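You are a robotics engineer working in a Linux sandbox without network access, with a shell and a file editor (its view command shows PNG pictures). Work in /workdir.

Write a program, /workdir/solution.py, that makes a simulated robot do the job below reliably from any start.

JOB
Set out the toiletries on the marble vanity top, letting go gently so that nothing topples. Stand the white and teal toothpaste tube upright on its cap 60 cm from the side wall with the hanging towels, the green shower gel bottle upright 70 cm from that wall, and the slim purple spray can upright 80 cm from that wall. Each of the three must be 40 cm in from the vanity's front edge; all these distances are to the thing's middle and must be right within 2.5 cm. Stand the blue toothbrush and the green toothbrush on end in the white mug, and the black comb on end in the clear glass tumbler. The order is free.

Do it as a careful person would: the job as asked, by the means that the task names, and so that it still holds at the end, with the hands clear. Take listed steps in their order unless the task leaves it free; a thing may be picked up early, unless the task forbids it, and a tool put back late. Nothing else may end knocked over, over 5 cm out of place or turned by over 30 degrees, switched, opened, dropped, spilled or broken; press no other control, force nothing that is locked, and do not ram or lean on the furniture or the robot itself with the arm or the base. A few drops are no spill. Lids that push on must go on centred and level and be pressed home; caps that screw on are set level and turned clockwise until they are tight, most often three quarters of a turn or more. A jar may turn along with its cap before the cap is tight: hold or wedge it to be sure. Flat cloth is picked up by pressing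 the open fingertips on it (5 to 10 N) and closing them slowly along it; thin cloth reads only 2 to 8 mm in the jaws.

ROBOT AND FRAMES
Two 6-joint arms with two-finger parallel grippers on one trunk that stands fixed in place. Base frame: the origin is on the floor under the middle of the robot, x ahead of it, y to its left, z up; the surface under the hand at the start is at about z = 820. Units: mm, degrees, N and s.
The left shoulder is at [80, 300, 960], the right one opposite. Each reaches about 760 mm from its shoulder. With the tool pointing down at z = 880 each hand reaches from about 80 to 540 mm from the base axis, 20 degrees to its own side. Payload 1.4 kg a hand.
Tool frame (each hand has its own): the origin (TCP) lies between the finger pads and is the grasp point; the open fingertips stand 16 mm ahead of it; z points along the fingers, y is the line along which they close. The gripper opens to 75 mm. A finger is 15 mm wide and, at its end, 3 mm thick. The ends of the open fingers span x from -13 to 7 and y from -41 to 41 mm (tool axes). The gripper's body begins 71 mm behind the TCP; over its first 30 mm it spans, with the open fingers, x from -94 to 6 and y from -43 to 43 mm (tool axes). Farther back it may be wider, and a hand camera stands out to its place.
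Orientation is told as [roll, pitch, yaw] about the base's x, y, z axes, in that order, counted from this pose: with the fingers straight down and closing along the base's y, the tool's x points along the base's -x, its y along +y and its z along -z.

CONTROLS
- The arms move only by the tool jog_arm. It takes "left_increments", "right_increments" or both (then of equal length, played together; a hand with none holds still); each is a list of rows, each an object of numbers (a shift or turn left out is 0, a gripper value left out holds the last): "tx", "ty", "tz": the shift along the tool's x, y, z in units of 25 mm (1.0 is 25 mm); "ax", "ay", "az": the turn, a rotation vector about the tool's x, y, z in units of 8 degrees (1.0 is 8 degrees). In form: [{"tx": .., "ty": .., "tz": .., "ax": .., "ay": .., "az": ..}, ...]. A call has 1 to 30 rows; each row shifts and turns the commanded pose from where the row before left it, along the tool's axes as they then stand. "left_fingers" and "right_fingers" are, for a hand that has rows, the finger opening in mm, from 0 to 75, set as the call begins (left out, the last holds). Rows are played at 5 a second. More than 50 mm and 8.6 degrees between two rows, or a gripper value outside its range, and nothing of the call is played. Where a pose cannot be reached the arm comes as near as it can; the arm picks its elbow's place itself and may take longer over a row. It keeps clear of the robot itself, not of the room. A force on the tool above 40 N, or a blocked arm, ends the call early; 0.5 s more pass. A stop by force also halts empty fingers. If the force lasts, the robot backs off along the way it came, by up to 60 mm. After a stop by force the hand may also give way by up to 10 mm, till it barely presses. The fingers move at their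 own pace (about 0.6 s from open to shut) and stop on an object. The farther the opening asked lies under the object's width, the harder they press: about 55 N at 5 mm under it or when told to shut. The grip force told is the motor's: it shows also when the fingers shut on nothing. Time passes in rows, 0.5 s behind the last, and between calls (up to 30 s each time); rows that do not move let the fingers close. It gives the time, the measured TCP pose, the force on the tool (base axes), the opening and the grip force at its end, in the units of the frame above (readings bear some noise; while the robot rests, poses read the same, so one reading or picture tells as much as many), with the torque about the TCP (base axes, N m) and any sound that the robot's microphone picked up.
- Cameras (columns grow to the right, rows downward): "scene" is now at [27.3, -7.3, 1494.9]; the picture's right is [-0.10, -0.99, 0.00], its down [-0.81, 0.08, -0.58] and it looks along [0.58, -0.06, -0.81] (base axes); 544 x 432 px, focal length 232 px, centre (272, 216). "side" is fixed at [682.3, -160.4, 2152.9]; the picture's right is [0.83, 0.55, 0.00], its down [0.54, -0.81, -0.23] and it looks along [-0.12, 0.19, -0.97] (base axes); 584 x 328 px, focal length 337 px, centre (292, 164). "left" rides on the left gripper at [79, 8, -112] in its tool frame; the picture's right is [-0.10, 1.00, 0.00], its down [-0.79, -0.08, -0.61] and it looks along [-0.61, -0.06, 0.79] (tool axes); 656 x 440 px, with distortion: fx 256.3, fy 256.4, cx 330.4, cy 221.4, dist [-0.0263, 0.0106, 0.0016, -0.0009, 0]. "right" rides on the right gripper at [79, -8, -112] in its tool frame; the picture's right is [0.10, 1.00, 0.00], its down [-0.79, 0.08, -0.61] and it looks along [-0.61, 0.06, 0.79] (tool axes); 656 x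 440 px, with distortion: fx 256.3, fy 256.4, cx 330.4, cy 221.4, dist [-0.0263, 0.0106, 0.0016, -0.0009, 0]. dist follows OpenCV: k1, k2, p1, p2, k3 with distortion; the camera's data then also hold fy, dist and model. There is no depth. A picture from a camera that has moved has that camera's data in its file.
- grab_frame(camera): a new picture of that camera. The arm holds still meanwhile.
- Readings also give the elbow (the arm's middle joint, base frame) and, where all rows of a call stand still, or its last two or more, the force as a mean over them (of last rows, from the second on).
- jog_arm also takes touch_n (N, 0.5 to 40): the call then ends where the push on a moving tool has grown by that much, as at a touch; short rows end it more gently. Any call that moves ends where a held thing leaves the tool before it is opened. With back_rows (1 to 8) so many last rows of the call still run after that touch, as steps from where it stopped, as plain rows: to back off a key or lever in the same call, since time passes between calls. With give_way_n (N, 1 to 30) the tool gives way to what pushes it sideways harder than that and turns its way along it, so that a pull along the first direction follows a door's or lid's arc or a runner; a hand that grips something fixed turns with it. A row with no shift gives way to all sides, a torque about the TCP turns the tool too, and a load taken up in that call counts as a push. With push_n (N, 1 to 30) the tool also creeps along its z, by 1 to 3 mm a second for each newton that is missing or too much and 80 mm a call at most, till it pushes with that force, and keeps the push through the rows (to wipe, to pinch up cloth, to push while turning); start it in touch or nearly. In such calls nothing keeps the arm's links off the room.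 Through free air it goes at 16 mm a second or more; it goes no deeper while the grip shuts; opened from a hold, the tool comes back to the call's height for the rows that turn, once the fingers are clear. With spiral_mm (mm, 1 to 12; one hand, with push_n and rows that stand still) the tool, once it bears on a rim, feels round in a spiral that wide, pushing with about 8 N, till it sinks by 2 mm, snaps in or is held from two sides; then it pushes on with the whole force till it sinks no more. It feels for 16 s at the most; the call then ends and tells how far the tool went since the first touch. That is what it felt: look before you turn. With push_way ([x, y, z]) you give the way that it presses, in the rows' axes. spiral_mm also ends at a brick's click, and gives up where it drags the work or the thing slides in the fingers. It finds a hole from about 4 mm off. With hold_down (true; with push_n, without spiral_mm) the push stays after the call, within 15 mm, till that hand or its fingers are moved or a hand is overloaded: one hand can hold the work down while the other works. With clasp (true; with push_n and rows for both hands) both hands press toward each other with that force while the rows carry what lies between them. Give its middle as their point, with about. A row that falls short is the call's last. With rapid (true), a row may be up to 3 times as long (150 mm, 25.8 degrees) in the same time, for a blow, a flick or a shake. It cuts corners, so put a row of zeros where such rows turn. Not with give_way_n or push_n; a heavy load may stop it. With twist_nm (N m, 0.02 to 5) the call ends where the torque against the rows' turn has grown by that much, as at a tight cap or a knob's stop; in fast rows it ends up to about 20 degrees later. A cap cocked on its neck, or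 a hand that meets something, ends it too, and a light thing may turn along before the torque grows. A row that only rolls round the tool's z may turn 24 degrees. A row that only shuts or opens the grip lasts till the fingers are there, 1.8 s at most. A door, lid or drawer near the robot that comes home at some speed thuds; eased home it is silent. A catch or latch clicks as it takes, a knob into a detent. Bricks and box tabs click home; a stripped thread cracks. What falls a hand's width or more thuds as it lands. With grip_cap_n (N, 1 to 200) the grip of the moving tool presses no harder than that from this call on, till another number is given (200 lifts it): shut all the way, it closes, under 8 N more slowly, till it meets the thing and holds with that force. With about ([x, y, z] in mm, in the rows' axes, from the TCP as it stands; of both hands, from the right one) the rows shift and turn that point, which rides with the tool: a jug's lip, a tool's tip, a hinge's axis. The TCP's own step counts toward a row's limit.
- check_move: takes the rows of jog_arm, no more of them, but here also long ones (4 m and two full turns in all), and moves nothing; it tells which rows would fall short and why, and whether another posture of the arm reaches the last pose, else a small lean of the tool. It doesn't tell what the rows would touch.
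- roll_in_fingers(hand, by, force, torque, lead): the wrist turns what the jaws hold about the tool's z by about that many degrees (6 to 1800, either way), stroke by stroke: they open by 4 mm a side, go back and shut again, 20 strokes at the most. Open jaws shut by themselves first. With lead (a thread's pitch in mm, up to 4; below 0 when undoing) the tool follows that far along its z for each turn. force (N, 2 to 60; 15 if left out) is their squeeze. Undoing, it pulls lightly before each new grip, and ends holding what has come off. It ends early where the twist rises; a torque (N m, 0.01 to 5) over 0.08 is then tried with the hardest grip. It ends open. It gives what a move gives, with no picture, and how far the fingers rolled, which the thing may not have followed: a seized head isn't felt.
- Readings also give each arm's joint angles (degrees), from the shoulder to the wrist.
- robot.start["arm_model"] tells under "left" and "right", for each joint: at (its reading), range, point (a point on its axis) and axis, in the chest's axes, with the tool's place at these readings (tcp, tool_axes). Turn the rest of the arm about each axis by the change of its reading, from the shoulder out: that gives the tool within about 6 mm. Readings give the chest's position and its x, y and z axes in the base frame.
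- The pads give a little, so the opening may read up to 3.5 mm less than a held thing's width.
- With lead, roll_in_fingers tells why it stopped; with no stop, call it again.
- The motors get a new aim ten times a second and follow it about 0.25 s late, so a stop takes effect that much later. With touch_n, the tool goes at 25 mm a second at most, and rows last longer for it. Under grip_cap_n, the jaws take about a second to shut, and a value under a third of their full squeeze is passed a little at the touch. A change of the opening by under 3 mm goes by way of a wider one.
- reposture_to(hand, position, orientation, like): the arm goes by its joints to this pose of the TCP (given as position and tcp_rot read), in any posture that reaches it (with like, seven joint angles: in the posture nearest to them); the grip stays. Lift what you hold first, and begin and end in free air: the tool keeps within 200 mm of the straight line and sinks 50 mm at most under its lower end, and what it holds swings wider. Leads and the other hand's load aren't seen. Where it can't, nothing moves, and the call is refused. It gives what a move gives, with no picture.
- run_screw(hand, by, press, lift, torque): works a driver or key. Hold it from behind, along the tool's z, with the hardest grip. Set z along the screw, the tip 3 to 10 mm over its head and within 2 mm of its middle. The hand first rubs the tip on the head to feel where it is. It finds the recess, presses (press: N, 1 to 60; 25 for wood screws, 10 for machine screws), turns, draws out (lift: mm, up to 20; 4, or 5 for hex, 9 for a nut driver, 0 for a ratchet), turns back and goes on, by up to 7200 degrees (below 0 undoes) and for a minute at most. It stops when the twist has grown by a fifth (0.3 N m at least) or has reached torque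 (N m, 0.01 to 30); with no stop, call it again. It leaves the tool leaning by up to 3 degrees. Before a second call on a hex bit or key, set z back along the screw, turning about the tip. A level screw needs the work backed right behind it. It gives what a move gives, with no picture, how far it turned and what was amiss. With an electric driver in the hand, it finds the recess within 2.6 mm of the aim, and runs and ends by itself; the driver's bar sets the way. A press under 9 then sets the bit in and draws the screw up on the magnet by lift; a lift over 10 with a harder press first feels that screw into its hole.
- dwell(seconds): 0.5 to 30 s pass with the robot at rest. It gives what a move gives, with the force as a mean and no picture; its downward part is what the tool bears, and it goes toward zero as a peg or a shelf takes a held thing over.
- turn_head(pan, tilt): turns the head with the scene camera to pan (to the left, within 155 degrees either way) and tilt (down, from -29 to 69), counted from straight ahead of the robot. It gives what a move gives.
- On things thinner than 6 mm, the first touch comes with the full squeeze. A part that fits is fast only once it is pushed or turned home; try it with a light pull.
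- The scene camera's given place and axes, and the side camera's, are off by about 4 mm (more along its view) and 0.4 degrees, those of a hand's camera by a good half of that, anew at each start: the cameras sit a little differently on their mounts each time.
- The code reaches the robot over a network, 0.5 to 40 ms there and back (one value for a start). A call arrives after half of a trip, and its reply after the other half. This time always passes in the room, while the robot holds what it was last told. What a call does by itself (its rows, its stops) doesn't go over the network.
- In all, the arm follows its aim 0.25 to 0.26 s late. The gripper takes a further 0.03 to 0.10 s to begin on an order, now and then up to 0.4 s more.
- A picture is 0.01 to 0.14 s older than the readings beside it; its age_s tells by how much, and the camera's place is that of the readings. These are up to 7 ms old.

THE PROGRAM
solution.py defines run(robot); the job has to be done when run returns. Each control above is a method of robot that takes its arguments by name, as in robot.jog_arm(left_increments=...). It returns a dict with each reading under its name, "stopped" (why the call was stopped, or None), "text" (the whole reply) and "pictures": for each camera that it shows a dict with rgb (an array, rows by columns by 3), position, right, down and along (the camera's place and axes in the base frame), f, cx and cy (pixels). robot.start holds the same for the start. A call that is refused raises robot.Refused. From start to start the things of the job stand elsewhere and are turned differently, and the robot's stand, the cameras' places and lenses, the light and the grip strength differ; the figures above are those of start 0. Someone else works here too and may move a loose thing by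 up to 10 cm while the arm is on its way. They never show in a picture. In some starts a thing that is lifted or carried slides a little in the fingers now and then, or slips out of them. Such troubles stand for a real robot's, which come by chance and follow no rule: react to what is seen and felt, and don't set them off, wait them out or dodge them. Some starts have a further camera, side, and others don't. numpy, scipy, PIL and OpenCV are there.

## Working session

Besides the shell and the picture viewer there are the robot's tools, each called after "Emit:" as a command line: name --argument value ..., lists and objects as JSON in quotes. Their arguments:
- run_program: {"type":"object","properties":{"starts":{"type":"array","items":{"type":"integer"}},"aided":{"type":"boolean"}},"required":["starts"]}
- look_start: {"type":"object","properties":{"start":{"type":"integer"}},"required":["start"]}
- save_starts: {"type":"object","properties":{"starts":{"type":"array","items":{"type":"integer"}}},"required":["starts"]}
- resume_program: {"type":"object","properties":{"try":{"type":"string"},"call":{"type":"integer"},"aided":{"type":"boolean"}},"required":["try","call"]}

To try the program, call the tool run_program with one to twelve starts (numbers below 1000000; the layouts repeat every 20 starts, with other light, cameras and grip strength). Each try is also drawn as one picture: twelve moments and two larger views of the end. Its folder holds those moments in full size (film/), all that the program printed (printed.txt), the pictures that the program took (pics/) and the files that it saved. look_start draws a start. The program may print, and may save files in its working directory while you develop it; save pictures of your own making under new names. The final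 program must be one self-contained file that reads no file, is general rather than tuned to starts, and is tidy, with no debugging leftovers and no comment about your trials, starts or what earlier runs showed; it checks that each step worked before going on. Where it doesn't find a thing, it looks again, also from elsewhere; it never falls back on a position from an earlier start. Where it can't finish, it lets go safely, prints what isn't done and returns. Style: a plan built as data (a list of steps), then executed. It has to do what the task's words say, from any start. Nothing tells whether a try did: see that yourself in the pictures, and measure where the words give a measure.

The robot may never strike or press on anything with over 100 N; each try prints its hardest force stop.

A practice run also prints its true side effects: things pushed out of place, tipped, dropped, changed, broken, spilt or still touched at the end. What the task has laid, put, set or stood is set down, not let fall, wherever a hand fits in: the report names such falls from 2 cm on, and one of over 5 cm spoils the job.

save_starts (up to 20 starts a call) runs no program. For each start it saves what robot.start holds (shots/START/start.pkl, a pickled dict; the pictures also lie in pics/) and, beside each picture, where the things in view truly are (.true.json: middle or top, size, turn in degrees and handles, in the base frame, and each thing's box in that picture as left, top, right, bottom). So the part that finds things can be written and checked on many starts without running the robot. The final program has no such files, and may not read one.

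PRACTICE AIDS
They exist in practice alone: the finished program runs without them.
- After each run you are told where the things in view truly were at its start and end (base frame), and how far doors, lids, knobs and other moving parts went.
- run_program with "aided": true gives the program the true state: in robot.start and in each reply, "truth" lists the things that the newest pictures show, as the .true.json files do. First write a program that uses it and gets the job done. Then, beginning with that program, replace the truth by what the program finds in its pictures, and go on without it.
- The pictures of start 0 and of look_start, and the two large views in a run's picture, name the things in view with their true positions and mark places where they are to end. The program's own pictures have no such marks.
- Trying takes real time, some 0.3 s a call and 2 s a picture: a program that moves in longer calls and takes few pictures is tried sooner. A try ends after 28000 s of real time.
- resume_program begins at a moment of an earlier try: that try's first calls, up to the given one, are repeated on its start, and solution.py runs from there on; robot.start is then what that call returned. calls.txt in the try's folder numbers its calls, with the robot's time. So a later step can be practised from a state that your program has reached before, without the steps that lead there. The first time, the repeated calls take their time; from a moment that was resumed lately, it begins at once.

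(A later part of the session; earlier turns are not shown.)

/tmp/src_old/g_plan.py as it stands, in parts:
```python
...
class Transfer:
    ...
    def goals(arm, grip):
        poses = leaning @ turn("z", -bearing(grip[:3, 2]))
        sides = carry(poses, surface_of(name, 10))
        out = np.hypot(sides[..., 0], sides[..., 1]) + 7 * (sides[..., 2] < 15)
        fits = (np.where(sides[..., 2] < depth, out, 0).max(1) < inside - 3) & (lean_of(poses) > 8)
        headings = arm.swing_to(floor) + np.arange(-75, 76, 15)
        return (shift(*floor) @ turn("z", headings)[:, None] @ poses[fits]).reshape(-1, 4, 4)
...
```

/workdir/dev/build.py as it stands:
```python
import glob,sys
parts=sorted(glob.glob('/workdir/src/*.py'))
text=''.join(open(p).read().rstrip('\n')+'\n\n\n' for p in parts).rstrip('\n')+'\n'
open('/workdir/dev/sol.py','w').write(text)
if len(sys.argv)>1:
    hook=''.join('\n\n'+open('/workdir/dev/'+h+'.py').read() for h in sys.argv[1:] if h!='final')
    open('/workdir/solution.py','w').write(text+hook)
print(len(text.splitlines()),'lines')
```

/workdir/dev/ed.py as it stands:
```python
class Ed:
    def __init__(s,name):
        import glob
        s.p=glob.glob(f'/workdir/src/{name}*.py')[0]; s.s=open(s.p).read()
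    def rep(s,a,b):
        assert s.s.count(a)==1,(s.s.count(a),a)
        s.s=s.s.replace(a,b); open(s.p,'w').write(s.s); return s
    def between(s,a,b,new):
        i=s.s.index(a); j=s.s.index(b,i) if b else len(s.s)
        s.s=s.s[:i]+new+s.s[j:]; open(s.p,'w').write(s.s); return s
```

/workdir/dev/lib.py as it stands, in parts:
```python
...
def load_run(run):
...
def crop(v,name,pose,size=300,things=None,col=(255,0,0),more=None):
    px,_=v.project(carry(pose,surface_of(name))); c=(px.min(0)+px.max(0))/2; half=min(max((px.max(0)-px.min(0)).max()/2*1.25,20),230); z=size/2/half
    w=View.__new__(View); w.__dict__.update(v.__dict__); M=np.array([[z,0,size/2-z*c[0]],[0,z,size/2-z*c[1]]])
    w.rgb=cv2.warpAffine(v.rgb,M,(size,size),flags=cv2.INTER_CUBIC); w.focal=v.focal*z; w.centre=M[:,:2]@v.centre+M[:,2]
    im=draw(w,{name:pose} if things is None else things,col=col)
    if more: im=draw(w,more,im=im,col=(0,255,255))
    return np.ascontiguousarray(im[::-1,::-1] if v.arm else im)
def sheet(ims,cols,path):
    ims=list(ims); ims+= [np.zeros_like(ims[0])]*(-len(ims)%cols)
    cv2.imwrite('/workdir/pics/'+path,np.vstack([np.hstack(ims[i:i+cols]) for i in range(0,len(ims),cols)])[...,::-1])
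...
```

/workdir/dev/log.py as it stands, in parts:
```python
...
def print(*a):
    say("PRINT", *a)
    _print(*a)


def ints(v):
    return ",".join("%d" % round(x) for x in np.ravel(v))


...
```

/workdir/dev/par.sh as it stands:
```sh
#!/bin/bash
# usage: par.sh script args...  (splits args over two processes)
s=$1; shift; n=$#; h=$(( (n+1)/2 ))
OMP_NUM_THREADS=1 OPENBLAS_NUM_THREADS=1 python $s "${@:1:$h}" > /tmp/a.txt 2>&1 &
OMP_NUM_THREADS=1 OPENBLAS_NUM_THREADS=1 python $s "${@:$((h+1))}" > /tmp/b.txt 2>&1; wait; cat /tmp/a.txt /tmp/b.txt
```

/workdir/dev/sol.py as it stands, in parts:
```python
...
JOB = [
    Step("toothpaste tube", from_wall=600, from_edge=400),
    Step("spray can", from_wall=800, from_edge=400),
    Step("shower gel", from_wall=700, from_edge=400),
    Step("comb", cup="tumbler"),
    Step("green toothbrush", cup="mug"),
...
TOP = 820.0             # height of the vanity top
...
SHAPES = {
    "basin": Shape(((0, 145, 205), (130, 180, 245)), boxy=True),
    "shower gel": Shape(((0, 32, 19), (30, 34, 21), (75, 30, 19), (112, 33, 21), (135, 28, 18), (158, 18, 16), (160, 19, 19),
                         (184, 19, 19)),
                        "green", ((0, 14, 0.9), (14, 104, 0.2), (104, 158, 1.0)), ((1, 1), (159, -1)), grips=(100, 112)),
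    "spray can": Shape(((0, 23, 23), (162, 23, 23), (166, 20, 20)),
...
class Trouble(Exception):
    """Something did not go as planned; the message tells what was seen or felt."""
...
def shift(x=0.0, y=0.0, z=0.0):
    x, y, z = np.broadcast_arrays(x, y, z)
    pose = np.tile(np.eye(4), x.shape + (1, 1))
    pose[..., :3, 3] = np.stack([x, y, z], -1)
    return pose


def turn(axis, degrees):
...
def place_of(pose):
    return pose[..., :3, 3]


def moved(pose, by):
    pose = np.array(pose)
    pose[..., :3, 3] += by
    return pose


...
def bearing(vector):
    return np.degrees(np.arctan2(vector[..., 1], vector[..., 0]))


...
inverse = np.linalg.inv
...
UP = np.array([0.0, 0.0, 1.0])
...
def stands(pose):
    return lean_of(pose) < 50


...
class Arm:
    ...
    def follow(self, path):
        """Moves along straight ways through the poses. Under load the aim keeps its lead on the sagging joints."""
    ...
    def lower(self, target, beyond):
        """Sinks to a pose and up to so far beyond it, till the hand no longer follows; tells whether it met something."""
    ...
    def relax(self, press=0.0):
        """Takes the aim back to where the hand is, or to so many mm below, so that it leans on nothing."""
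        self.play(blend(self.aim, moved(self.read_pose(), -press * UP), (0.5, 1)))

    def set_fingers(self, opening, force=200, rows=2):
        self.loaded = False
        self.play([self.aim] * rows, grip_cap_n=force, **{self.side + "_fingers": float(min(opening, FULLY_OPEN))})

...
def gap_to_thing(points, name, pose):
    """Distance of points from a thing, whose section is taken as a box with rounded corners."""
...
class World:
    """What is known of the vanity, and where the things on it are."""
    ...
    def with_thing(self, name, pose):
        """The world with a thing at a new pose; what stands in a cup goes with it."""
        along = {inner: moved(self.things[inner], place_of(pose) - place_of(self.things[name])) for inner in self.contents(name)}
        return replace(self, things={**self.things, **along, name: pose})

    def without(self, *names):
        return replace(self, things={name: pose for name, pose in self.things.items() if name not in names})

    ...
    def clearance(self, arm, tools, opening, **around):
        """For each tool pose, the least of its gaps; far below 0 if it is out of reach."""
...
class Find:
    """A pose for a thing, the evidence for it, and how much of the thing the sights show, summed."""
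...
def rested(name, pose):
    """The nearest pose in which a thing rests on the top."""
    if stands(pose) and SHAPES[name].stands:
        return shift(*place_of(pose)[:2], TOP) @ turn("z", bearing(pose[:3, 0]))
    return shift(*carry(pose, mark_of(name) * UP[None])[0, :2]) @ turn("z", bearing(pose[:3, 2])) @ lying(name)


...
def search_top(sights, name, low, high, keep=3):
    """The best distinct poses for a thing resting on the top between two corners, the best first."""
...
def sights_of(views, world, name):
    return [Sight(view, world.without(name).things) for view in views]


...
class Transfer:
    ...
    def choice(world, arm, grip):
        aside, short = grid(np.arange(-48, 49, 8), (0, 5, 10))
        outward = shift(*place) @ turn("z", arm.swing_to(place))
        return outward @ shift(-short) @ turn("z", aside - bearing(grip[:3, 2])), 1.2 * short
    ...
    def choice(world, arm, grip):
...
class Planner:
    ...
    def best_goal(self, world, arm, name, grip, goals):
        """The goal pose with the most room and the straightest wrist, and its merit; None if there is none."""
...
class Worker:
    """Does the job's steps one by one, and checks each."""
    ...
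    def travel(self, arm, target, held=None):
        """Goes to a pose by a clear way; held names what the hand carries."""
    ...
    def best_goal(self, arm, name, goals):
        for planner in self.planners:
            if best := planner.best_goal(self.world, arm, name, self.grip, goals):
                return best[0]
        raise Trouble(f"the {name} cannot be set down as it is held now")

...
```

```bash
cd /workdir/dev; python - <<'E'
from ed import Ed
Ed('h_').rep("move.goals.upright and SHAPES[name].stands)[:12]]","stands(move.start))[:12]]")
Ed('g_').rep("bool(stands(world.things[name]))}","stands(world.things[name])}")
E
cat > tip.py <<'E'
JOB[:] = JOB[:3]
_put, TIPPED = Worker.put, set()


def put(self, arm, name, goals):
    if name in TIPPED:
        return _put(self, arm, name, goals)
    TIPPED.add(name)
    dice = np.random.default_rng(int(abs(self.world.front * 1000)) + len(TIPPED))
    goal, here = self.best_goal(arm, name, goals), arm.pose @ inverse(self.grip)
    rest = self.world.without(name)
    for _ in range(300):
        share, way = dice.uniform(0, 0.6), dice.choice([-1, 0, 1])
        foot = place_of(here) * (1 - share) + place_of(goal) * share + dice.normal(size=3) * 40
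        foot[2] = TOP + 40
        heading = bearing(arm.pose[:3, 2])
        tilt = turn("z", heading) @ (turn("x", 38 * way) if way else turn("y", 24)) @ turn("z", -heading)
        pose = shift(*foot) @ tilt @ moved(here, -place_of(here))
        fall = pose[:3, 2] * (1, 1, 0) / np.linalg.norm(pose[:2, 2])
        line = foot * (1, 1, 0) + (TOP + 20) * UP + np.outer(np.linspace(0, 200, 9), fall)
        tools = np.array([pose @ self.grip, moved(pose @ self.grip, -30 * UP), moved(pose @ self.grip, -30 * UP) @ shift(z=-110)])
        if (min(gap_to_thing(line, o, a).min() for o, a in rest.things.items()) > 45 and line[:, 0].min() > rest.front + 60
                and rest.clearance(arm, tools, 75).min() > 8):
            break
    else:
        return _put(self, arm, name, goals)
    say("TIP", name, ints(foot), way)
    self.travel(arm, pose @ self.grip, name)
    arm.lower(moved(pose @ self.grip, -28 * UP), 10)
    arm.relax()
    arm.set_fingers(75)
    self.grip = None
    self.world = self.world.with_thing(name, rested(name, pose))
    arm.follow([arm.pose @ shift(z=-110)])
    raise Trouble("tipped on purpose")


Worker.put = put
E
python build.py truthlib log tip
```

```text
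1896 lines
```

Emit:
run_program --starts '[428,429,433,439]' --aided true

```text
start 428: the program ran to its end; ended at 822 s after 650 calls; force stops 0; side effects: toothpaste tube tipped; picture: runs/029_start428/film.png
truly, at the start (base frame, mm): shower gel bottle middle [516.0, 360.0, 908.0], turned 0.0 degrees; vanity top top [730.0, 430.0, 820.0], turned -90.0 degrees; hair spray can middle [484.0, 242.0, 897.0], turned 92.0 degrees; toothpaste tube middle [422.0, 377.0, 902.0], turned -132.0 degrees; toothbrush middle [370.0, 172.0, 828.0], turned -90.0 degrees; mug middle [499.0, 58.0, 867.0], turned 75.0 degrees; toothbrush middle [300.0, 172.0, 828.0], turned -90.0 degrees; comb middle [307.0, -35.0, 822.0], turned 68.0 degrees; tumbler middle [457.0, -219.0, 866.0], turned 5.0 degrees; right vanity drawer middle [366.0, -328.0, 732.0], slid to 0.0 (shut 0.0, open 300.0); left vanity drawer middle [368.0, 660.0, 733.0], slid to 0.0 (shut 0.0, open 220.0); nail brush middle [550.0, 602.0, 837.0], turned -90.0 degrees; shower gel bottle flip lid middle [516.0, 360.0, 1000.0], turned to -0.0 degrees (shut 0.0, open 150.0); middle vanity drawer middle [367.0, 210.0, 733.0], slid to 0.0 (shut 0.0, open 300.0); lid middle [484.0, 242.0, 964.0], turned 92.0 degrees
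truly, at the end (base frame, mm): shower gel bottle middle [664.0, 200.0, 908.0], turned 88.0 degrees; vanity top top [730.0, 430.0, 820.0], turned -90.0 degrees; hair spray can middle [660.0, 101.0, 897.0], turned 90.0 degrees; toothpaste tube middle [636.0, 306.0, 831.0], turned 88.0 degrees; toothbrush middle [370.0, 172.0, 828.0], turned -90.0 degrees; mug middle [499.0, 58.0, 867.0], turned 75.0 degrees; toothbrush middle [300.0, 172.0, 828.0], turned -90.0 degrees; comb middle [307.0, -35.0, 822.0], turned 68.0 degrees; tumbler middle [457.0, -219.0, 866.0], turned 5.0 degrees; right vanity drawer middle [366.0, -328.0, 732.0], slid to 0.0 (shut 0.0, open 300.0); middle vanity drawer middle [367.0, 210.0, 733.0], slid to 0.0 (shut 0.0, open 300.0)
truly, parts that move: right vanity drawer slides from 0 (shut) to 300 (open) mm: 0 at the start, 0 to 0 on the way, 0 at the end; left vanity drawer slides from 0 (shut) to 220 (open) mm: 0 at the start, 0 to 0 on the way, 0 at the end; shower gel bottle flip lid turns from 0 (shut) to 150 (open) degrees: -0 at the start, -0 to 0.1 on the way, -0 at the end; middle vanity drawer slides from 0 (shut) to 300 (open) mm: 0 at the start, 0 to 0 on the way, 0 at the end; fan switch turns from -5 (shut) to 5 (open) degrees: -5 at the start, -5 to -5 on the way, -5 at the end; light switch turns from -5 (shut) to 5 (open) degrees: 5 at the start, 5 to 5 on the way, 5 at the end
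Trouble with the spray can: tipped on purpose.
Trouble with the toothpaste tube: tipped on purpose.
Trouble with the shower gel: tipped on purpose.
All six things are in their places.

start 429: the program ran to its end; ended at 1077 s after 833 calls; force stops 0; side effects: toothpaste tube tipped; picture: runs/029_start429/film.png
truly, at the start (base frame, mm): shower gel bottle middle [657.0, 484.0, 908.0], turned 0.0 degrees; vanity top top [780.0, 480.0, 820.0], turned -90.0 degrees; hair spray can middle [479.0, 237.0, 897.0], turned 160.0 degrees; toothpaste tube middle [421.0, 345.0, 902.0], turned -69.0 degrees; toothbrush middle [420.0, 164.0, 828.0], turned -90.0 degrees; mug middle [522.0, 125.0, 867.0], turned 70.0 degrees; toothbrush middle [350.0, 164.0, 828.0], turned -90.0 degrees; comb middle [338.0, -152.0, 822.0], turned -66.0 degrees; tumbler middle [463.0, -108.0, 866.0], turned -27.0 degrees; right vanity drawer middle [416.0, -278.0, 732.0], slid to 0.0 (shut 0.0, open 300.0); middle vanity drawer middle [417.0, 260.0, 733.0], slid to 0.0 (shut 0.0, open 300.0); lid middle [479.0, 237.0, 964.0], turned 160.0 degrees; shower gel bottle flip lid middle [657.0, 484.0, 1000.0], turned to -0.0 degrees (shut 0.0, open 150.0); nail brush middle [600.0, 594.0, 837.0], turned -90.0 degrees
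truly, at the end (base frame, mm): shower gel bottle middle [712.0, 254.0, 908.0], turned -68.0 degrees; vanity top top [780.0, 480.0, 820.0], turned -90.0 degrees; hair spray can middle [714.0, 149.0, 897.0], turned 141.0 degrees; toothpaste tube middle [677.0, 350.0, 831.0], turned -90.0 degrees; toothbrush middle [420.0, 164.0, 828.0], turned -90.0 degrees; mug middle [522.0, 125.0, 867.0], turned 70.0 degrees; toothbrush middle [350.0, 164.0, 828.0], turned -90.0 degrees; comb middle [338.0, -152.0, 822.0], turned -66.0 degrees; tumbler middle [463.0, -108.0, 866.0], turned -27.0 degrees; door lever middle [25.0, -619.0, 972.0], turned to -0.0 degrees (shut 0.0, open 35.0); right vanity drawer middle [416.0, -278.0, 732.0], slid to 0.0 (shut 0.0, open 300.0); middle vanity drawer middle [417.0, 260.0, 733.0], slid to 0.0 (shut 0.0, open 300.0)
truly, parts that move: right vanity drawer slides from 0 (shut) to 300 (open) mm: 0 at the start, 0 to 0 on the way, 0 at the end; middle vanity drawer slides from 0 (shut) to 300 (open) mm: 0 at the start, 0 to 0 on the way, 0 at the end; shower gel bottle flip lid turns from 0 (shut) to 150 (open) degrees: -0 at the start, -0 to -0 on the way, -0 at the end; door lever turns from 0 (shut) to 35 (open) degrees: -0 at the start, -0 to -0 on the way, -0 at the end; light switch turns from -5 (shut) to 5 (open) degrees: 5 at the start, 5 to 5 on the way, 5 at the end; fan switch turns from -5 (shut) to 5 (open) degrees: -5 at the start, -5 to -5 on the way, -5 at the end; left vanity drawer slides from 0 (shut) to 220 (open) mm: 0 at the start, 0 to 0 on the way, 0 at the end; tap lever turns from 0 (shut) to 24 (open) degrees: -0 at the start, -0 to -0 on the way, -0 at the end
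Trouble with the toothpaste tube: tipped on purpose.
Trouble with the spray can: tipped on purpose.
Trouble with the shower gel: tipped on purpose.
Trouble with the shower gel: the shower gel is no longer before the fingers.
Trouble with the toothpaste tube: the toothpaste tube is no longer as it was seen.
Trouble with the toothpaste tube: the toothpaste tube is no longer as it was seen.
Trouble with the toothpaste tube: the toothpaste tube is no longer as it was seen.
Trouble with the toothpaste tube: the toothpaste tube is no longer as it was seen.
Trouble with the toothpaste tube: the toothpaste tube is no longer as it was seen.
Not done: toothpaste tube.

start 433: the program ran to its end; ended at 1214 s after 804 calls; force stops 0; side effects: toothpaste tube tipped; picture: runs/029_start433/film.png
truly, at the start (base frame, mm): shower gel bottle middle [669.0, 527.0, 908.0], turned 0.0 degrees; vanity top top [730.0, 480.0, 820.0], turned -90.0 degrees; hair spray can middle [470.0, 343.0, 897.0], turned -109.0 degrees; toothpaste tube middle [415.0, 488.0, 902.0], turned 178.0 degrees; toothbrush middle [370.0, 308.0, 828.0], turned -90.0 degrees; mug middle [450.0, 153.0, 867.0], turned 75.0 degrees; toothbrush middle [284.0, 329.0, 828.0], turned 93.0 degrees; comb middle [297.0, 107.0, 822.0], turned 56.0 degrees; tumbler middle [474.0, -23.0, 866.0], turned 119.0 degrees; right vanity drawer middle [366.0, -278.0, 732.0], slid to 0.0 (shut 0.0, open 300.0); middle vanity drawer middle [367.0, 260.0, 733.0], slid to 0.0 (shut 0.0, open 300.0); lid middle [470.0, 343.0, 964.0], turned -109.0 degrees; left vanity drawer middle [368.0, 710.0, 733.0], slid to 0.0 (shut 0.0, open 220.0); shower gel bottle flip lid middle [669.0, 527.0, 1000.0],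 turned to -0.0 degrees (shut 0.0, open 150.0)
truly, at the end (base frame, mm): shower gel bottle middle [659.0, 242.0, 908.0], turned 68.0 degrees; vanity top top [730.0, 480.0, 820.0], turned -90.0 degrees; hair spray can middle [645.0, 145.0, 897.0], turned -77.0 degrees; toothpaste tube middle [417.0, -238.0, 831.0], turned 138.0 degrees; toothbrush middle [370.0, 308.0, 828.0], turned -90.0 degrees; mug middle [448.0, 151.0, 867.0], turned 76.0 degrees; toothbrush middle [284.0, 329.0, 828.0], turned 93.0 degrees; comb middle [297.0, 107.0, 822.0], turned 56.0 degrees; tumbler middle [474.0, -23.0, 866.0], turned 119.0 degrees; right vanity drawer middle [366.0, -278.0, 732.0], slid to 0.0 (shut 0.0, open 300.0); middle vanity drawer middle [367.0, 260.0, 733.0], slid to 0.0 (shut 0.0, open 300.0); door lever middle [-25.0, -619.0, 972.0], turned to -0.0 degrees (shut 0.0, open 35.0); light switch middle [239.0, -590.0, 1392.0], turned to 5.0 degrees (shut -5.0, open 5.0); fan switch middle [277.0, -590.0, 1392.0], turned to -5.0 degrees (shut -5.0, open 5.0); shower gel bottle flip lid middle [659.0, 242.0, 1000.0], turned to -0.0 degrees (shut 0.0, open 150.0)
truly, parts that move: right vanity drawer slides from 0 (shut) to 300 (open) mm: 0 at the start, 0 to 0 on the way, 0 at the end; middle vanity drawer slides from 0 (shut) to 300 (open) mm: 0 at the start, 0 to 0 on the way, 0 at the end; left vanity drawer slides from 0 (shut) to 220 (open) mm: 0 at the start, 0 to 0 on the way, 0 at the end; shower gel bottle flip lid turns from 0 (shut) to 150 (open) degrees: -0 at the start, -0 to 0.1 on the way, -0 at the end; door lever turns from 0 (shut) to 35 (open) degrees: -0 at the start, -0 to -0 on the way, -0 at the end; light switch turns from -5 (shut)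 to 5 (open) degrees: 5 at the start, 5 to 5 on the way, 5 at the end; fan switch turns from -5 (shut) to 5 (open) degrees: -5 at the start, -5 to -5 on the way, -5 at the end
Trouble with the spray can: tipped on purpose.
Trouble with the shower gel: tipped on purpose.
Trouble with the toothpaste tube: tipped on purpose.
Trouble with the toothpaste tube: the left arm halted: stopped in row 1 (left hand): the held thing left the tool; the commanded pose is now the measured one.
Trouble with the toothpaste tube: the left arm halted: stopped in row 1 (left hand): the held thing left the tool; the commanded pose is now the measured one.
Trouble with the toothpaste tube: the right arm halted: stopped in row 1 (right hand): the held thing left the tool; the commanded pose is now the measured one.
Trouble with the toothpaste tube: the toothpaste tube is no longer before the fingers.
Trouble with the toothpaste tube: the toothpaste tube is no longer before the fingers.
Trouble with the toothpaste tube: the toothpaste tube is no longer before the fingers.
Not done: toothpaste tube.

start 439: the program ran to its end; ended at 731 s after 561 calls; force stops 0; side effects: toothpaste tube tipped; picture: runs/029_start439/film.png
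truly, at the start (base frame, mm): shower gel bottle middle [678.0, 171.0, 908.0], turned 0.0 degrees; vanity top top [830.0, 530.0, 820.0], turned -90.0 degrees; hair spray can middle [551.0, -19.0, 897.0], turned 92.0 degrees; toothpaste tube middle [580.0, 100.0, 902.0], turned 19.0 degrees; toothbrush middle [470.0, 3.0, 828.0], turned -90.0 degrees; mug middle [500.0, -185.0, 867.0], turned 143.0 degrees; toothbrush middle [400.0, 3.0, 828.0], turned -90.0 degrees; comb middle [378.0, -287.0, 822.0], turned -84.0 degrees; tumbler middle [572.0, -387.0, 866.0], turned -132.0 degrees; middle vanity drawer middle [467.0, 310.0, 733.0], slid to 0.0 (shut 0.0, open 300.0); right vanity drawer middle [466.0, -228.0, 732.0], slid to 0.0 (shut 0.0, open 300.0); nail brush middle [650.0, 433.0, 837.0], turned -90.0 degrees; shower gel bottle flip lid middle [678.0, 171.0, 1000.0], turned to -0.0 degrees (shut 0.0, open 150.0); lid middle [551.0, -19.0, 964.0], turned 92.0 degrees; door lever middle [75.0, -569.0, 972.0], turned to -0.0 degrees (shut 0.0, open 35.0)
truly, at the end (base frame, mm): shower gel bottle middle [747.0, 307.0, 908.0], turned -2.0 degrees; vanity top top [830.0, 530.0, 820.0], turned -90.0 degrees; hair spray can middle [754.0, 201.0, 897.0], turned 76.0 degrees; toothpaste tube middle [720.0, 396.0, 850.0], turned 95.0 degrees; toothbrush middle [470.0, 3.0, 828.0], turned -90.0 degrees; mug middle [500.0, -185.0, 867.0], turned 143.0 degrees; toothbrush middle [400.0, 3.0, 828.0], turned -90.0 degrees; comb middle [378.0, -287.0, 822.0], turned -84.0 degrees; tumbler middle [572.0, -387.0, 866.0], turned -132.0 degrees; door lever middle [75.0, -569.0, 972.0], turned to -0.0 degrees (shut 0.0, open 35.0); middle vanity drawer middle [467.0,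 310.0, 733.0], slid to 0.0 (shut 0.0, open 300.0); right vanity drawer middle [466.0, -228.0, 732.0], slid to 0.0 (shut 0.0, open 300.0)
truly, parts that move: middle vanity drawer slides from 0 (shut) to 300 (open) mm: 0 at the start, 0 to 0 on the way, 0 at the end; right vanity drawer slides from 0 (shut) to 300 (open) mm: 0 at the start, 0 to 0 on the way, 0 at the end; shower gel bottle flip lid turns from 0 (shut) to 150 (open) degrees: -0 at the start, -0 to -0 on the way, -0 at the end; door lever turns from 0 (shut) to 35 (open) degrees: -0 at the start, -0 to -0 on the way, -0 at the end; light switch turns from -5 (shut) to 5 (open) degrees: 5 at the start, 5 to 5 on the way, 5 at the end; fan switch turns from -5 (shut) to 5 (open) degrees: -5 at the start, -5 to -5 on the way, -5 at the end; latch bolt slides from 0 (shut) to 14 (open) mm: -0 at the start, -0 to -0 on the way, -0 at the end; left vanity drawer slides from 0 (shut) to 220 (open) mm: 0 at the start, 0 to 0 on the way, 0 at the end
Trouble with the toothpaste tube: tipped on purpose.
Trouble with the shower gel: tipped on purpose.
Trouble with the shower gel: the shower gel is no longer as it was seen.
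Trouble with the shower gel: the shower gel is no longer as it was seen.
Not done: toothpaste tube.
```

```bash
cd /workdir/runs; for s in 428 439; do echo == $s; grep -v "room\|handle\[\|all\[[0-9]*\] *$" 029_start$s/log.txt | sed -n '/TIP tooth/,$p' | sed 's/  */ /g' | cut -c1-150 | head -48; done
```

```text
== 428
 241 #166 TIP toothpaste tube 391,375,860 0
 254 #180 lower True miss 5,1,-8 1,-1,0 lag 5,1,11 F -4,1,2
 258 #183 PRINT Trouble with the toothpaste tube: tipped on purpose.
 273 #198 doubtful ['toothpaste tube']
 313 #228 doubtful ['toothpaste tube']
 313 #228 all[10] too -2,-6,2 t98/97
 313 #228 MOVE spray can left 16/28 628,231,843 -7/58 -> 396,560,843 37/58 None
 339 #235 near[12] spray v2 err 1,-5,-1 t90/90 q46 s1.1 d9
 343 #238 last[13] spray v1 err -1,-5,-1 t90/90 q33 s0.8 lat-0
 347 #242 lower False miss 1,0,-2 0,0,0 lag 1,1,5 F 2,0,0
 350 #243 grasp 47.3 z841
 371 #264 lower True miss 4,4,4 0,-2,0 lag 5,7,20 F -2,-3,7
 381 #273 near[14] spray v2 err 5,6,-1 t90/90 q71 s1.0 d2
 381 #273 MOVE spray can left 24/37 383,549,843 -176/90 -> 321,542,843 34/90 None
 395 #280 near[15] spray v2 err 3,1,-1 t90/90 q70 s1.2 d5
 400 #284 last[16] spray v1 err 4,3,-1 t90/90 q55 s0.7 lat0
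 403 #288 lower False miss 0,0,-4 0,0,0 lag 0,3,6 F -3,-2,1
 406 #289 grasp 46.7 z837
 425 #312 lower True miss 1,1,0 0,0,0 lag 1,4,21 F 2,3,12
 434 #321 near[17] spray v2 err 1,9,-1 t90/90 q61 s1.2 d1
 434 #321 MOVE toothpaste tube left 19/31 456,468,836 44/82 -> 393,411,836 44/82 None
 451 #328 near[18] tooth v2 err -3,-2,2 t98/97 q66 s1.3 d2
 456 #332 last[19] tooth v1 err -4,-1,2 t98/97 q83 s0.8 lat1
 462 #339 lower True miss 0,1,-4 0,0,0 lag 2,3,19 F 6,2,9
 466 #341 grasp 47.6 z832
 485 #365 lower True miss 1,0,0 0,0,0 lag 5,5,26 F -3,0,14
 494 #374 near[20] tooth v2 err -2,-2,2 t98/97 q72 s1.2 d1
 494 #374 MOVE spray can left 13/23 326,559,843 -55/67 -> 652,101,910 -26/16 None
 509 #381 near[21] spray v2 err -1,8,-1 t90/90 q45 s1.4 d1
 515 #387 last[22] spray v1 err -2,7,-1 t90/90 q42 s0.8 lat0
 524 #398 lower True miss 1,1,3 0,0,0 lag 1,4,23 F 1,1,9
 527 #400 grasp 47.0 z842
 551 #424 lower True miss 2,0,-4 0,-1,0 lag -1,2,2 F -1,0,2
 565 #436 near[23] spray v3 err -5,-3,0 q60 s2.5 d5
 565 #436 MOVE shower gel left 23/37 521,357,931 -11/22 -> 655,201,931 -9/22 None
 576 #443 near[24] showe v2 err 2,-2,0 y-8 q70 s1.9 d0
 582 #449 near[25] showe v2 err 1,-4,0 y-7 q61 s1.5 d2
 590 #454 last[26] showe v1 err -4,-2,0 y-8 q85 s0.7 lat1
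 597 #459 grasp 42.2 z931
 603 #467 TIP shower gel 533,356,860 1
 614 #479 lower True miss 2,0,-3 -1,-1,0 lag -5,1,-10 F 2,0,-1
 619 #482 PRINT Trouble with the shower gel: tipped on purpose.
 632 #496 doubtful ['shower gel']
 672 #526 doubtful ['shower gel']
 672 #526 all[27] sho 0,-5,-1 t90/89
 672 #526 MOVE shower gel left 8/17 478,262,841 82/72 -> 652,201,932 -9/16 None
 698 #533 near[29] showe v2 err -3,1,-1 t90/89 q69 s0.8 d6
 703 #537 last[30] showe v1 err -4,4,-1 t90/89 q66 s0.6 lat-2
== 439
 123 #78 TIP toothpaste tube 556,187,860 -1
 135 #91 lower True miss -1,0,-6 1,0,0 lag 0,1,7 F -6,-2,1
 139 #94 PRINT Trouble with the toothpaste tube: tipped on purpose.
 153 #108 doubtful ['toothpaste tube']
 195 #138 doubtful ['toothpaste tube']
 195 #138 all[5] too -2,-3,2 t98/97
 195 #138 MOVE toothpaste tube left 14/16 544,331,836 -77/78 -> 742,400,932 8/0 None
 224 #145 near[7] tooth v2 err 0,-5,2 t98/97 q69 s1.3 d0
 228 #149 last[8] tooth v1 err -1,-8,2 t98/97 q68 s0.8 lat-1
 236 #158 lower True miss 0,-1,0 0,0,0 lag -1,2,20 F -6,-2,5
 238 #160 grasp 48.5 z834
 261 #184 lower True miss 0,0,11 0,-1,0 lag -1,0,7 F -4,0,3
 271 #191 ** moved nail brush [650.0, 433.0, 837.0] [653.0, 434.0, 837.0]
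 274 #194 near[9] tooth v2 err 4,0,-17 t98/81 q71 s1.7 d54
 274 #194 MOVE shower gel left 15/27 685,171,932 -4/8 -> 753,301,932 0/8 None
 286 #203 near[10] showe v3 err 2,-5,0 y-5 q81 s2.3 d4
 294 #211 near[11] showe v3 err 5,-3,0 y-7 q77 s1.9 d3
 302 #216 last[12] showe v1 err 7,0,0 y-6 q72 s0.8 lat4
 308 #218 grasp 40.3 z932
 313 #225 TIP shower gel 649,188,860 0
 326 #240 lower True miss 4,-2,-5 0,-2,0 lag -2,-2,-3 F -1,0,2
 330 #243 PRINT Trouble with the shower gel: tipped on purpose.
 346 #258 doubtful ['shower gel']
 387 #288 doubtful ['shower gel']
 387 #288 all[13] sho -49,8,-13 t90/90
 387 #288 MOVE shower gel left 0/4 723,185,841 -2/41 -> 559,176,841 -2/41 None
 419 #298 near[15] showe v3 err -50,-1,-13 t90/90 q32 s1.4 d14
 426 #303 settle miss -1,2,-6 0,0,0
 427 #305 last[16] showe v1 err -51,1,-13 t90/90 q41 s0.8 lat2
 432 #311 lower False miss 1,0,-3 0,0,0 lag 0,1,-2 F 6,-1,0
 434 #312 grasp 40.2 z838
 454 #337 lower True miss 5,-2,2 1,-2,0 lag -1,1,6 F -5,2,3
 463 #346 near[17] showe v2 err -58,-19,-13 t90/90 q54 s1.2 d190
 463 #346 MOVE spray can left 22/36 555,-21,931 0/14 -> 752,200,931 -16/14 None
 475 #355 near[18] spray v3 err -2,-8,0 q71 s2.0 d6
 484 #363 near[19] spray v3 err -2,-4,0 q64 s1.7 d3
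 491 #368 last[20] spray v1 err 2,-2,0 q80 s0.8 lat3
 497 #371 grasp 46.4 z931
 519 #391 lower True miss 2,0,-2 0,-1,0 lag -1,-1,3 F 4,-1,0
 533 #403 near[21] spray v3 err -1,-3,0 q58 s2.7 d2
 533 #403 MOVE shower gel left 19/18 513,152,841 -84/82 -> 553,138,841 5/82 None
 546 #410 near[22] showe v2 err -36,-3,-13 t90/90 q38 s0.8 d207
 546 #410 PRINT Trouble with the shower gel: the shower gel is no longer as it was seen.
 561 #424 MOVE shower gel left 15/26 551,167,841 2/58 -> 549,193,841 -87/58 None
 576 #431 near[24] showe v2 err -56,-19,-13 t90/90 q44 s1.1 d23
 576 #431 PRINT Trouble with the shower gel: the shower gel is no longer as it was seen.
 593 #446 MOVE shower gel left 15/25 547,164,841 0/58 -> 549,268,841 -89/58 None
 613 #453 near[26] showe v2 err -57,-10,-13 t90/90 q33 s1.1 d14
```

```bash
cd /workdir/runs; for s in 428; do echo == $s; grep -v "room\|handle\[\|all\[[0-9]*\] *$" 029_start$s/log.txt | sed 's/  */ /g' | cut -c1-150 | tail -16; done; for s in 429 433; do echo == $s; grep -i "tooth\|too \|lower\|grasp\|!!" 029_start$s/log.txt | sed 's/  */ /g' | cut -c1-130 | awk '/MOVE tooth/{p=1} /MOVE s/{p=0} p' | head -34; done
```

```text
== 428
 672 #526 MOVE shower gel left 8/17 478,262,841 82/72 -> 652,201,932 -9/16 None
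 698 #533 near[29] showe v2 err -3,1,-1 t90/89 q69 s0.8 d6
 703 #537 last[30] showe v1 err -4,4,-1 t90/89 q66 s0.6 lat-2
 708 #542 lower False miss 0,0,-3 0,0,0 lag 2,0,3 F 0,0,1
 710 #543 grasp 65.9 z837
 733 #567 lower True miss 3,-1,-7 0,-1,0 lag -4,2,-9 F -1,1,1
 745 #577 near[31] showe v2 err -3,-3,0 y0 q77 s1.4 d8
 745 #577 MOVE toothpaste tube left 19/18 407,420,836 -136/81 -> 645,301,932 0/0 None
 755 #584 near[32] tooth v2 err -3,1,2 t98/97 q62 s1.4 d3
 762 #591 last[33] tooth v1 err -6,-2,2 t98/97 q72 s0.8 lat-0
 769 #600 lower True miss 2,1,-3 0,-1,0 lag 3,4,17 F 3,1,7
 773 #602 grasp 50.0 z833
 796 #626 lower True miss 0,1,-13 0,-1,0 lag -3,4,-3 F -5,0,5
 808 #636 near[34] tooth v2 err 30,-3,72 y2 t0/96 q74 s1.4 d17
 822 #650 PRINT All six things are in their places.
 822 #650 END real 1365 s {'turn_head': '35,42,0,0', 'dwell': '111,136,0,0', 'grab_frame': '111,167,0,111', 'jog_arm': '393,771,1285,0'}
== 429
 58 #47 MOVE toothpaste tube left 15/27 423,346,930 20/32 -> 704,352,930 4/32 None
 95 #54 near[2] tooth v2 err -1,-2,0 y-1 q98 s1.0 d2
 101 #60 near[3] tooth v2 err -4,1,0 y-1 q97 s1.0 d3
 107 #64 last[4] tooth v1 err -1,2,0 y-1 q80 s0.9 lat0
 114 #68 grasp 52.3 z930
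 119 #75 TIP toothpaste tube 420,330,860 0
 132 #90 lower True miss 6,2,-10 0,-2,0 lag 6,2,12 F -3,0,4
 136 #93 PRINT Trouble with the toothpaste tube: tipped on purpose.
 151 #108 doubtful ['toothpaste tube']
 192 #138 doubtful ['toothpaste tube']
 192 #138 all[5] too -3,-1,2 t98/96
 236 #159 grasp 47.0 z932
 254 #180 lower True miss 4,0,-8 0,-2,0 lag 1,-2,9 F 3,0,3
 308 #219 grasp 47.0 z931
 326 #241 lower True miss 2,0,1 0,-1,0 lag 1,0,15 F 0,0,2
 371 #275 grasp 41.0 z933
 390 #298 lower True miss 1,0,-4 1,-1,0 lag -3,1,-7 F 0,1,1
 534 #402 lower True miss 1,2,10 -1,0,0 lag 2,7,28 F 2,1,4
 537 #404 grasp 38.2 z855
 556 #426 lower True miss 11,6,25 -4,1,1 lag 16,10,32 F -6,-2,7
 596 #461 lower True miss 0,0,1 0,0,0 lag -2,4,25 F -2,2,9
 599 #463 grasp 64.8 z842
 624 #489 lower True miss 2,2,-4 0,-1,0 lag -6,3,-10 F -7,0,0
 636 #499 MOVE toothpaste tube left 20/33 510,380,836 29/82 -> 499,392,836 74/82 None
 647 #506 near[29] tooth v2 err -10,-1,2 t98/96 q75 s1.3 d9
 653 #512 last[30] tooth v1 err -9,0,2 t98/96 q91 s1.0 lat-0
 659 #519 lower True miss 1,0,-6 0,0,0 lag 1,0,16 F 3,1,7
 664 #521 grasp 43.5 z831
 682 #544 lower True miss 1,1,-1 1,0,0 lag 1,3,24 F 4,1,10
 691 #553 near[31] tooth v2 err -5,-8,2 t98/96 q87 s1.2 d3
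 691 #553 MOVE toothpaste tube left 18/17 508,427,836 -60/78 -> 694,351,932 4/0 None
 699 #560 near[32] tooth v2 err -7,-5,2 t98/96 q80 s1.3 d4
 704 #564 last[33] tooth v1 err -6,-6,2 t98/96 q83 s0.8 lat-1
 712 #573 lower True miss 0,-1,-1 0,0,0 lag 0,3,25 F -4,-2,6
== 433
 316 #227 MOVE toothpaste tube left 18/-2 416,485,931 -10/22 -> 640,346,931 -3/22 None
 337 #234 near[12] tooth v2 err -3,1,0 y1 q53 s2.0 d3
 344 #240 near[13] tooth v2 err -2,0,0 y-2 q56 s1.7 d2
 350 #245 last[14] tooth v1 err -2,0,0 y-1 q61 s0.8 lat0
 357 #248 grasp 17.5 z931
 362 #255 TIP toothpaste tube 439,490,860 0
 374 #269 lower True miss 3,0,-9 0,-1,0 lag -1,-1,11 F 0,0,3
 378 #272 PRINT Trouble with the toothpaste tube: tipped on purpose.
 394 #287 doubtful ['toothpaste tube']
 435 #317 doubtful ['toothpaste tube']
 435 #317 all[15] too -4,1,2 t98/96
 481 #332 lower False miss 1,0,-3 0,0,0 lag 1,-1,5 F 0,1,2
 484 #333 grasp 47.0 z839
 505 #356 lower True miss 5,3,-1 0,-2,0 lag 7,4,18 F -4,-2,6
 570 #390 lower True miss 2,0,1 -1,0,0 lag 4,-2,21 F -2,0,4
 573 #392 grasp 66.3 z841
 596 #416 lower True miss 2,0,3 0,-2,0 lag -3,-1,1 F -1,0,2
 608 #426 MOVE toothpaste tube left 7/14 494,442,837 90/64 -> 406,-185,837 -44/64 None
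 642 #434 near[23] tooth v2 err -8,3,2 t98/96 q96 s1.0 d3
 646 #437 last[24] tooth v1 err -6,3,2 t98/96 q103 s0.7 lat2
 653 #446 lower True miss 0,1,8 -1,0,0 lag 3,1,28 F 2,-1,8
 656 #448 grasp 39.3 z840
 683 #472 lower True miss 3,-4,2 -1,0,0 lag 1,-5,18 F -7,10,3
 696 #484 near[25] tooth v3 err 1,-4,2 t98/96 q71 s1.4 d7
 696 #484 MOVE toothpaste tube left 4/8 351,-221,835 -44/64 -> 640,346,932 4/0 None
 734 #493 near[26] tooth v3 err 1,-3,2 t98/96 q78 s0.9 d1
 739 #497 last[27] tooth v1 err 2,-2,2 t98/96 q87 s0.8 lat-0
 744 #503 lower True miss 0,1,14 0,0,0 lag -3,1,20 F 0,-5,7
 748 #505 grasp 22.7 z845
 751 #508 !! jog_arm {'stopped': 'stopped in row 1 (left hand): the held thing left the tool; the commanded pose is now the measur
 751 #508 PRINT Trouble with the toothpaste tube: the left arm halted: stopped in row 1 (left hand): the held thing left the tool;
 813 #538 lower False miss 0,1,0 0,0,0 lag 1,1,4 F -1,-1,0
 815 #539 grasp 47.0 z839
 834 #561 lower True miss 0,1,1 0,0,0 lag 2,0,17 F 2,3,12
```

View /workdir/runs/029_start439/film.png

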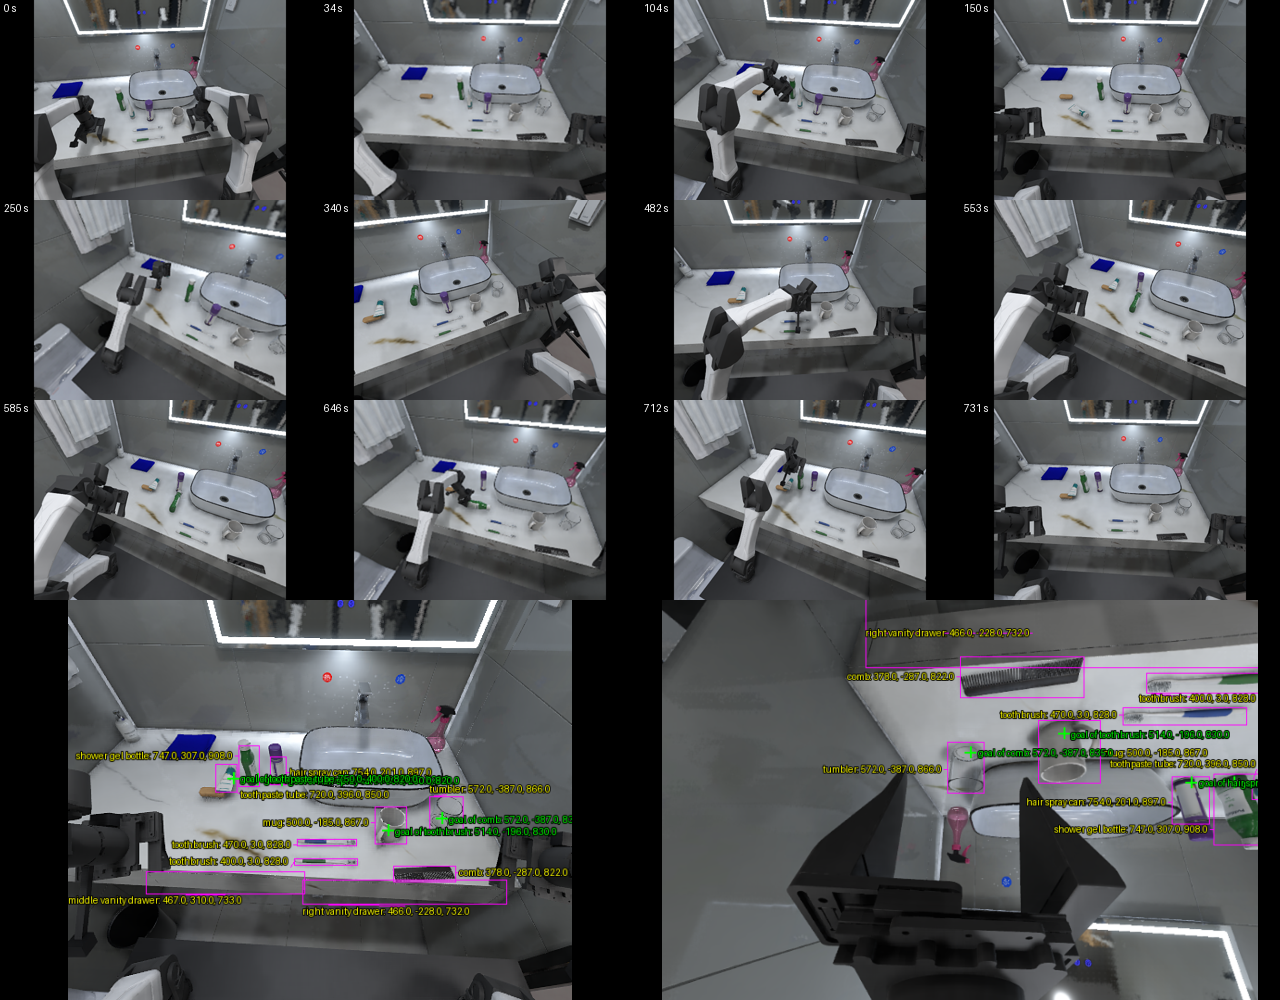

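```bash
cd /workdir/dev; python - <<'E'
from lib import *
S,arms,d=load_run('029_start428')
print([(i,f['kind'],f.get('name'),f['views']) for i,f in enumerate(d['fits']) if i>=33])
f=d['fits'][34]; ims=[]
for k in f['views']+list(range(len(S)-5,len(S))):
    print(k,S[k]['arm'],[(t['centre'],t.get('tilt')) for t in S[k]['truth'] if t['name']=='toothpaste tube'])
    ims.append(crop(S[k]['view'],'toothpaste tube',f['pose'],300))
sheet(ims,4,'a.png')
E
```

```text
[(33, 'last', 'toothpaste tube', [103]), (34, 'near', 'toothpaste tube', [104, 105]), (35, 'all', None, [106, 107, 108, 109, 110])]
104 left [([636.0, 306.0, 831.0], 96)]
105 None [([636.0, 306.0, 831.0], 96)]
106 None [([636.0, 306.0, 831.0], 96)]
107 None [([636.0, 306.0, 831.0], 96)]
108 None [([636.0, 306.0, 831.0], 96)]
109 left [([636.0, 306.0, 831.0], 96)]
110 right [([636.0, 306.0, 831.0], 96)]
```

View /workdir/pics/a.png

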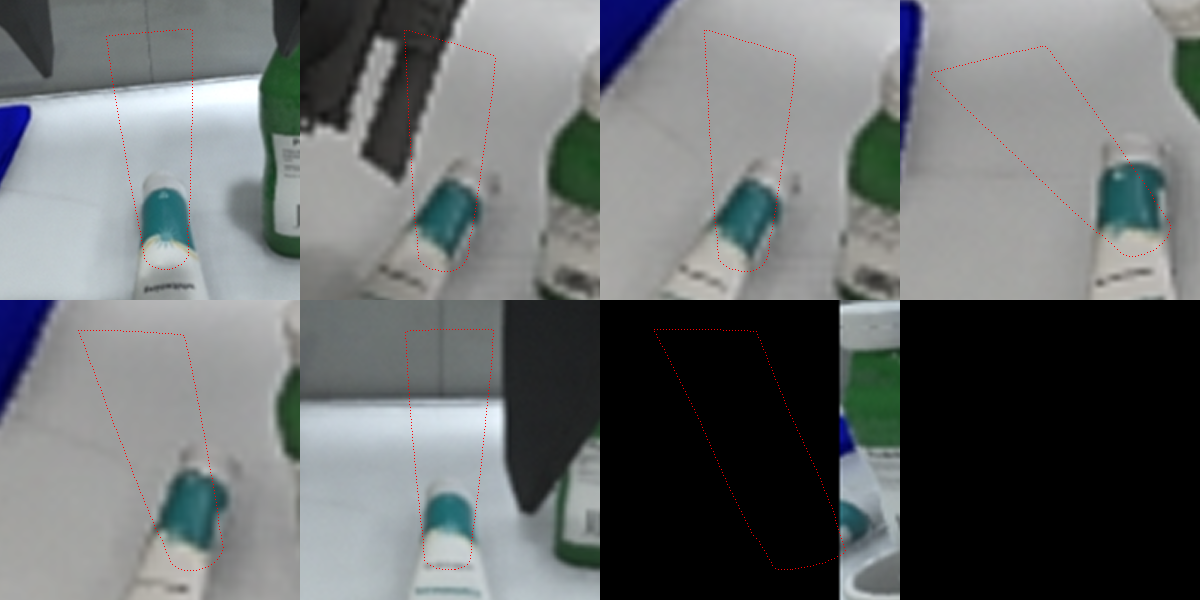

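```bash
cd /workdir/dev; cat > t_tube.py <<'E'
from lib import *
import sol
n='toothpaste tube'
def best(sights,middle,which):
    W=ways_to_rest; sol.ways_to_rest=lambda name:[W(name)[which]]
    f=search_top(sights,n,middle-170,middle+170,keep=2); sol.ways_to_rest=W
    return f[0] if f else Find(None,0,0)
for run in sys.argv[1:]:
    S,arms,d=load_run(run); out=[]
    for i,f in enumerate(d['fits']):
        if (f['kind']=='near' and f['name']==n) or (f['kind']=='all' and len(f['views'])==5):
            truth=[t for k in f['views'] for t in S[k]['truth'] if t['name']==n]
            if not truth: continue
            w=World(**f['world']); sights=sights_of([S[k]['view'] for k in f['views']],w,n); m=np.array(truth[0]['centre'][:2])
            a,b=best(sights,m,0),best(sights,m,1)
            out.append('%s%s%.2f'%(f['kind'][0],'L' if truth[0].get('tilt',0)>45 else 's',b.score/max(a.score,.01)))
    print(run,' '.join(out),flush=True)
E
timeout 570 ./par.sh t_tube.py 029_start428 029_start429 029_start439 027_start223 027_start301 027_start305 027_start309 027_start310 027_start317 023_start238 023_start247 023_start251
```

```text
029_start428 ns0.65 ns0.67 nL1.40 nL1.32 nL1.38 nL1.06 aL1.42
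029_start429 ns0.69 ns0.72 aL1.27 aL1.26 nL2.11 nL1.55 nL1.75 nL1.80 nL1.31 nL1.21 nL1.32 nL1.23 aL2.05 nL1.97 aL1.92 aL1.79
029_start439 ns0.42 ns0.51 nL1.73 nL1.23 aL1.62 aL1.77 aL1.68
027_start223 ns0.60 ns0.65 ns0.52 as0.47 as0.46 as0.48
027_start301 ns0.30 ns0.36 ns0.46 as0.58 as0.66
027_start305 ns0.56 ns0.58 ns0.40 as0.51
027_start309 ns0.70 ns0.70 ns0.94 as0.74
027_start310 ns0.60 ns0.49 ns0.79 as0.63 as0.67 as0.73
027_start317 ns0.44 ns0.50 ns0.54 as0.51
023_start238 ns0.32 ns0.56 ns0.74 as0.60
023_start247 ns0.39 ns0.48 ns0.64 as0.65 as0.72
023_start251 ns0.69 ns0.68 ns0.85 as0.79
```

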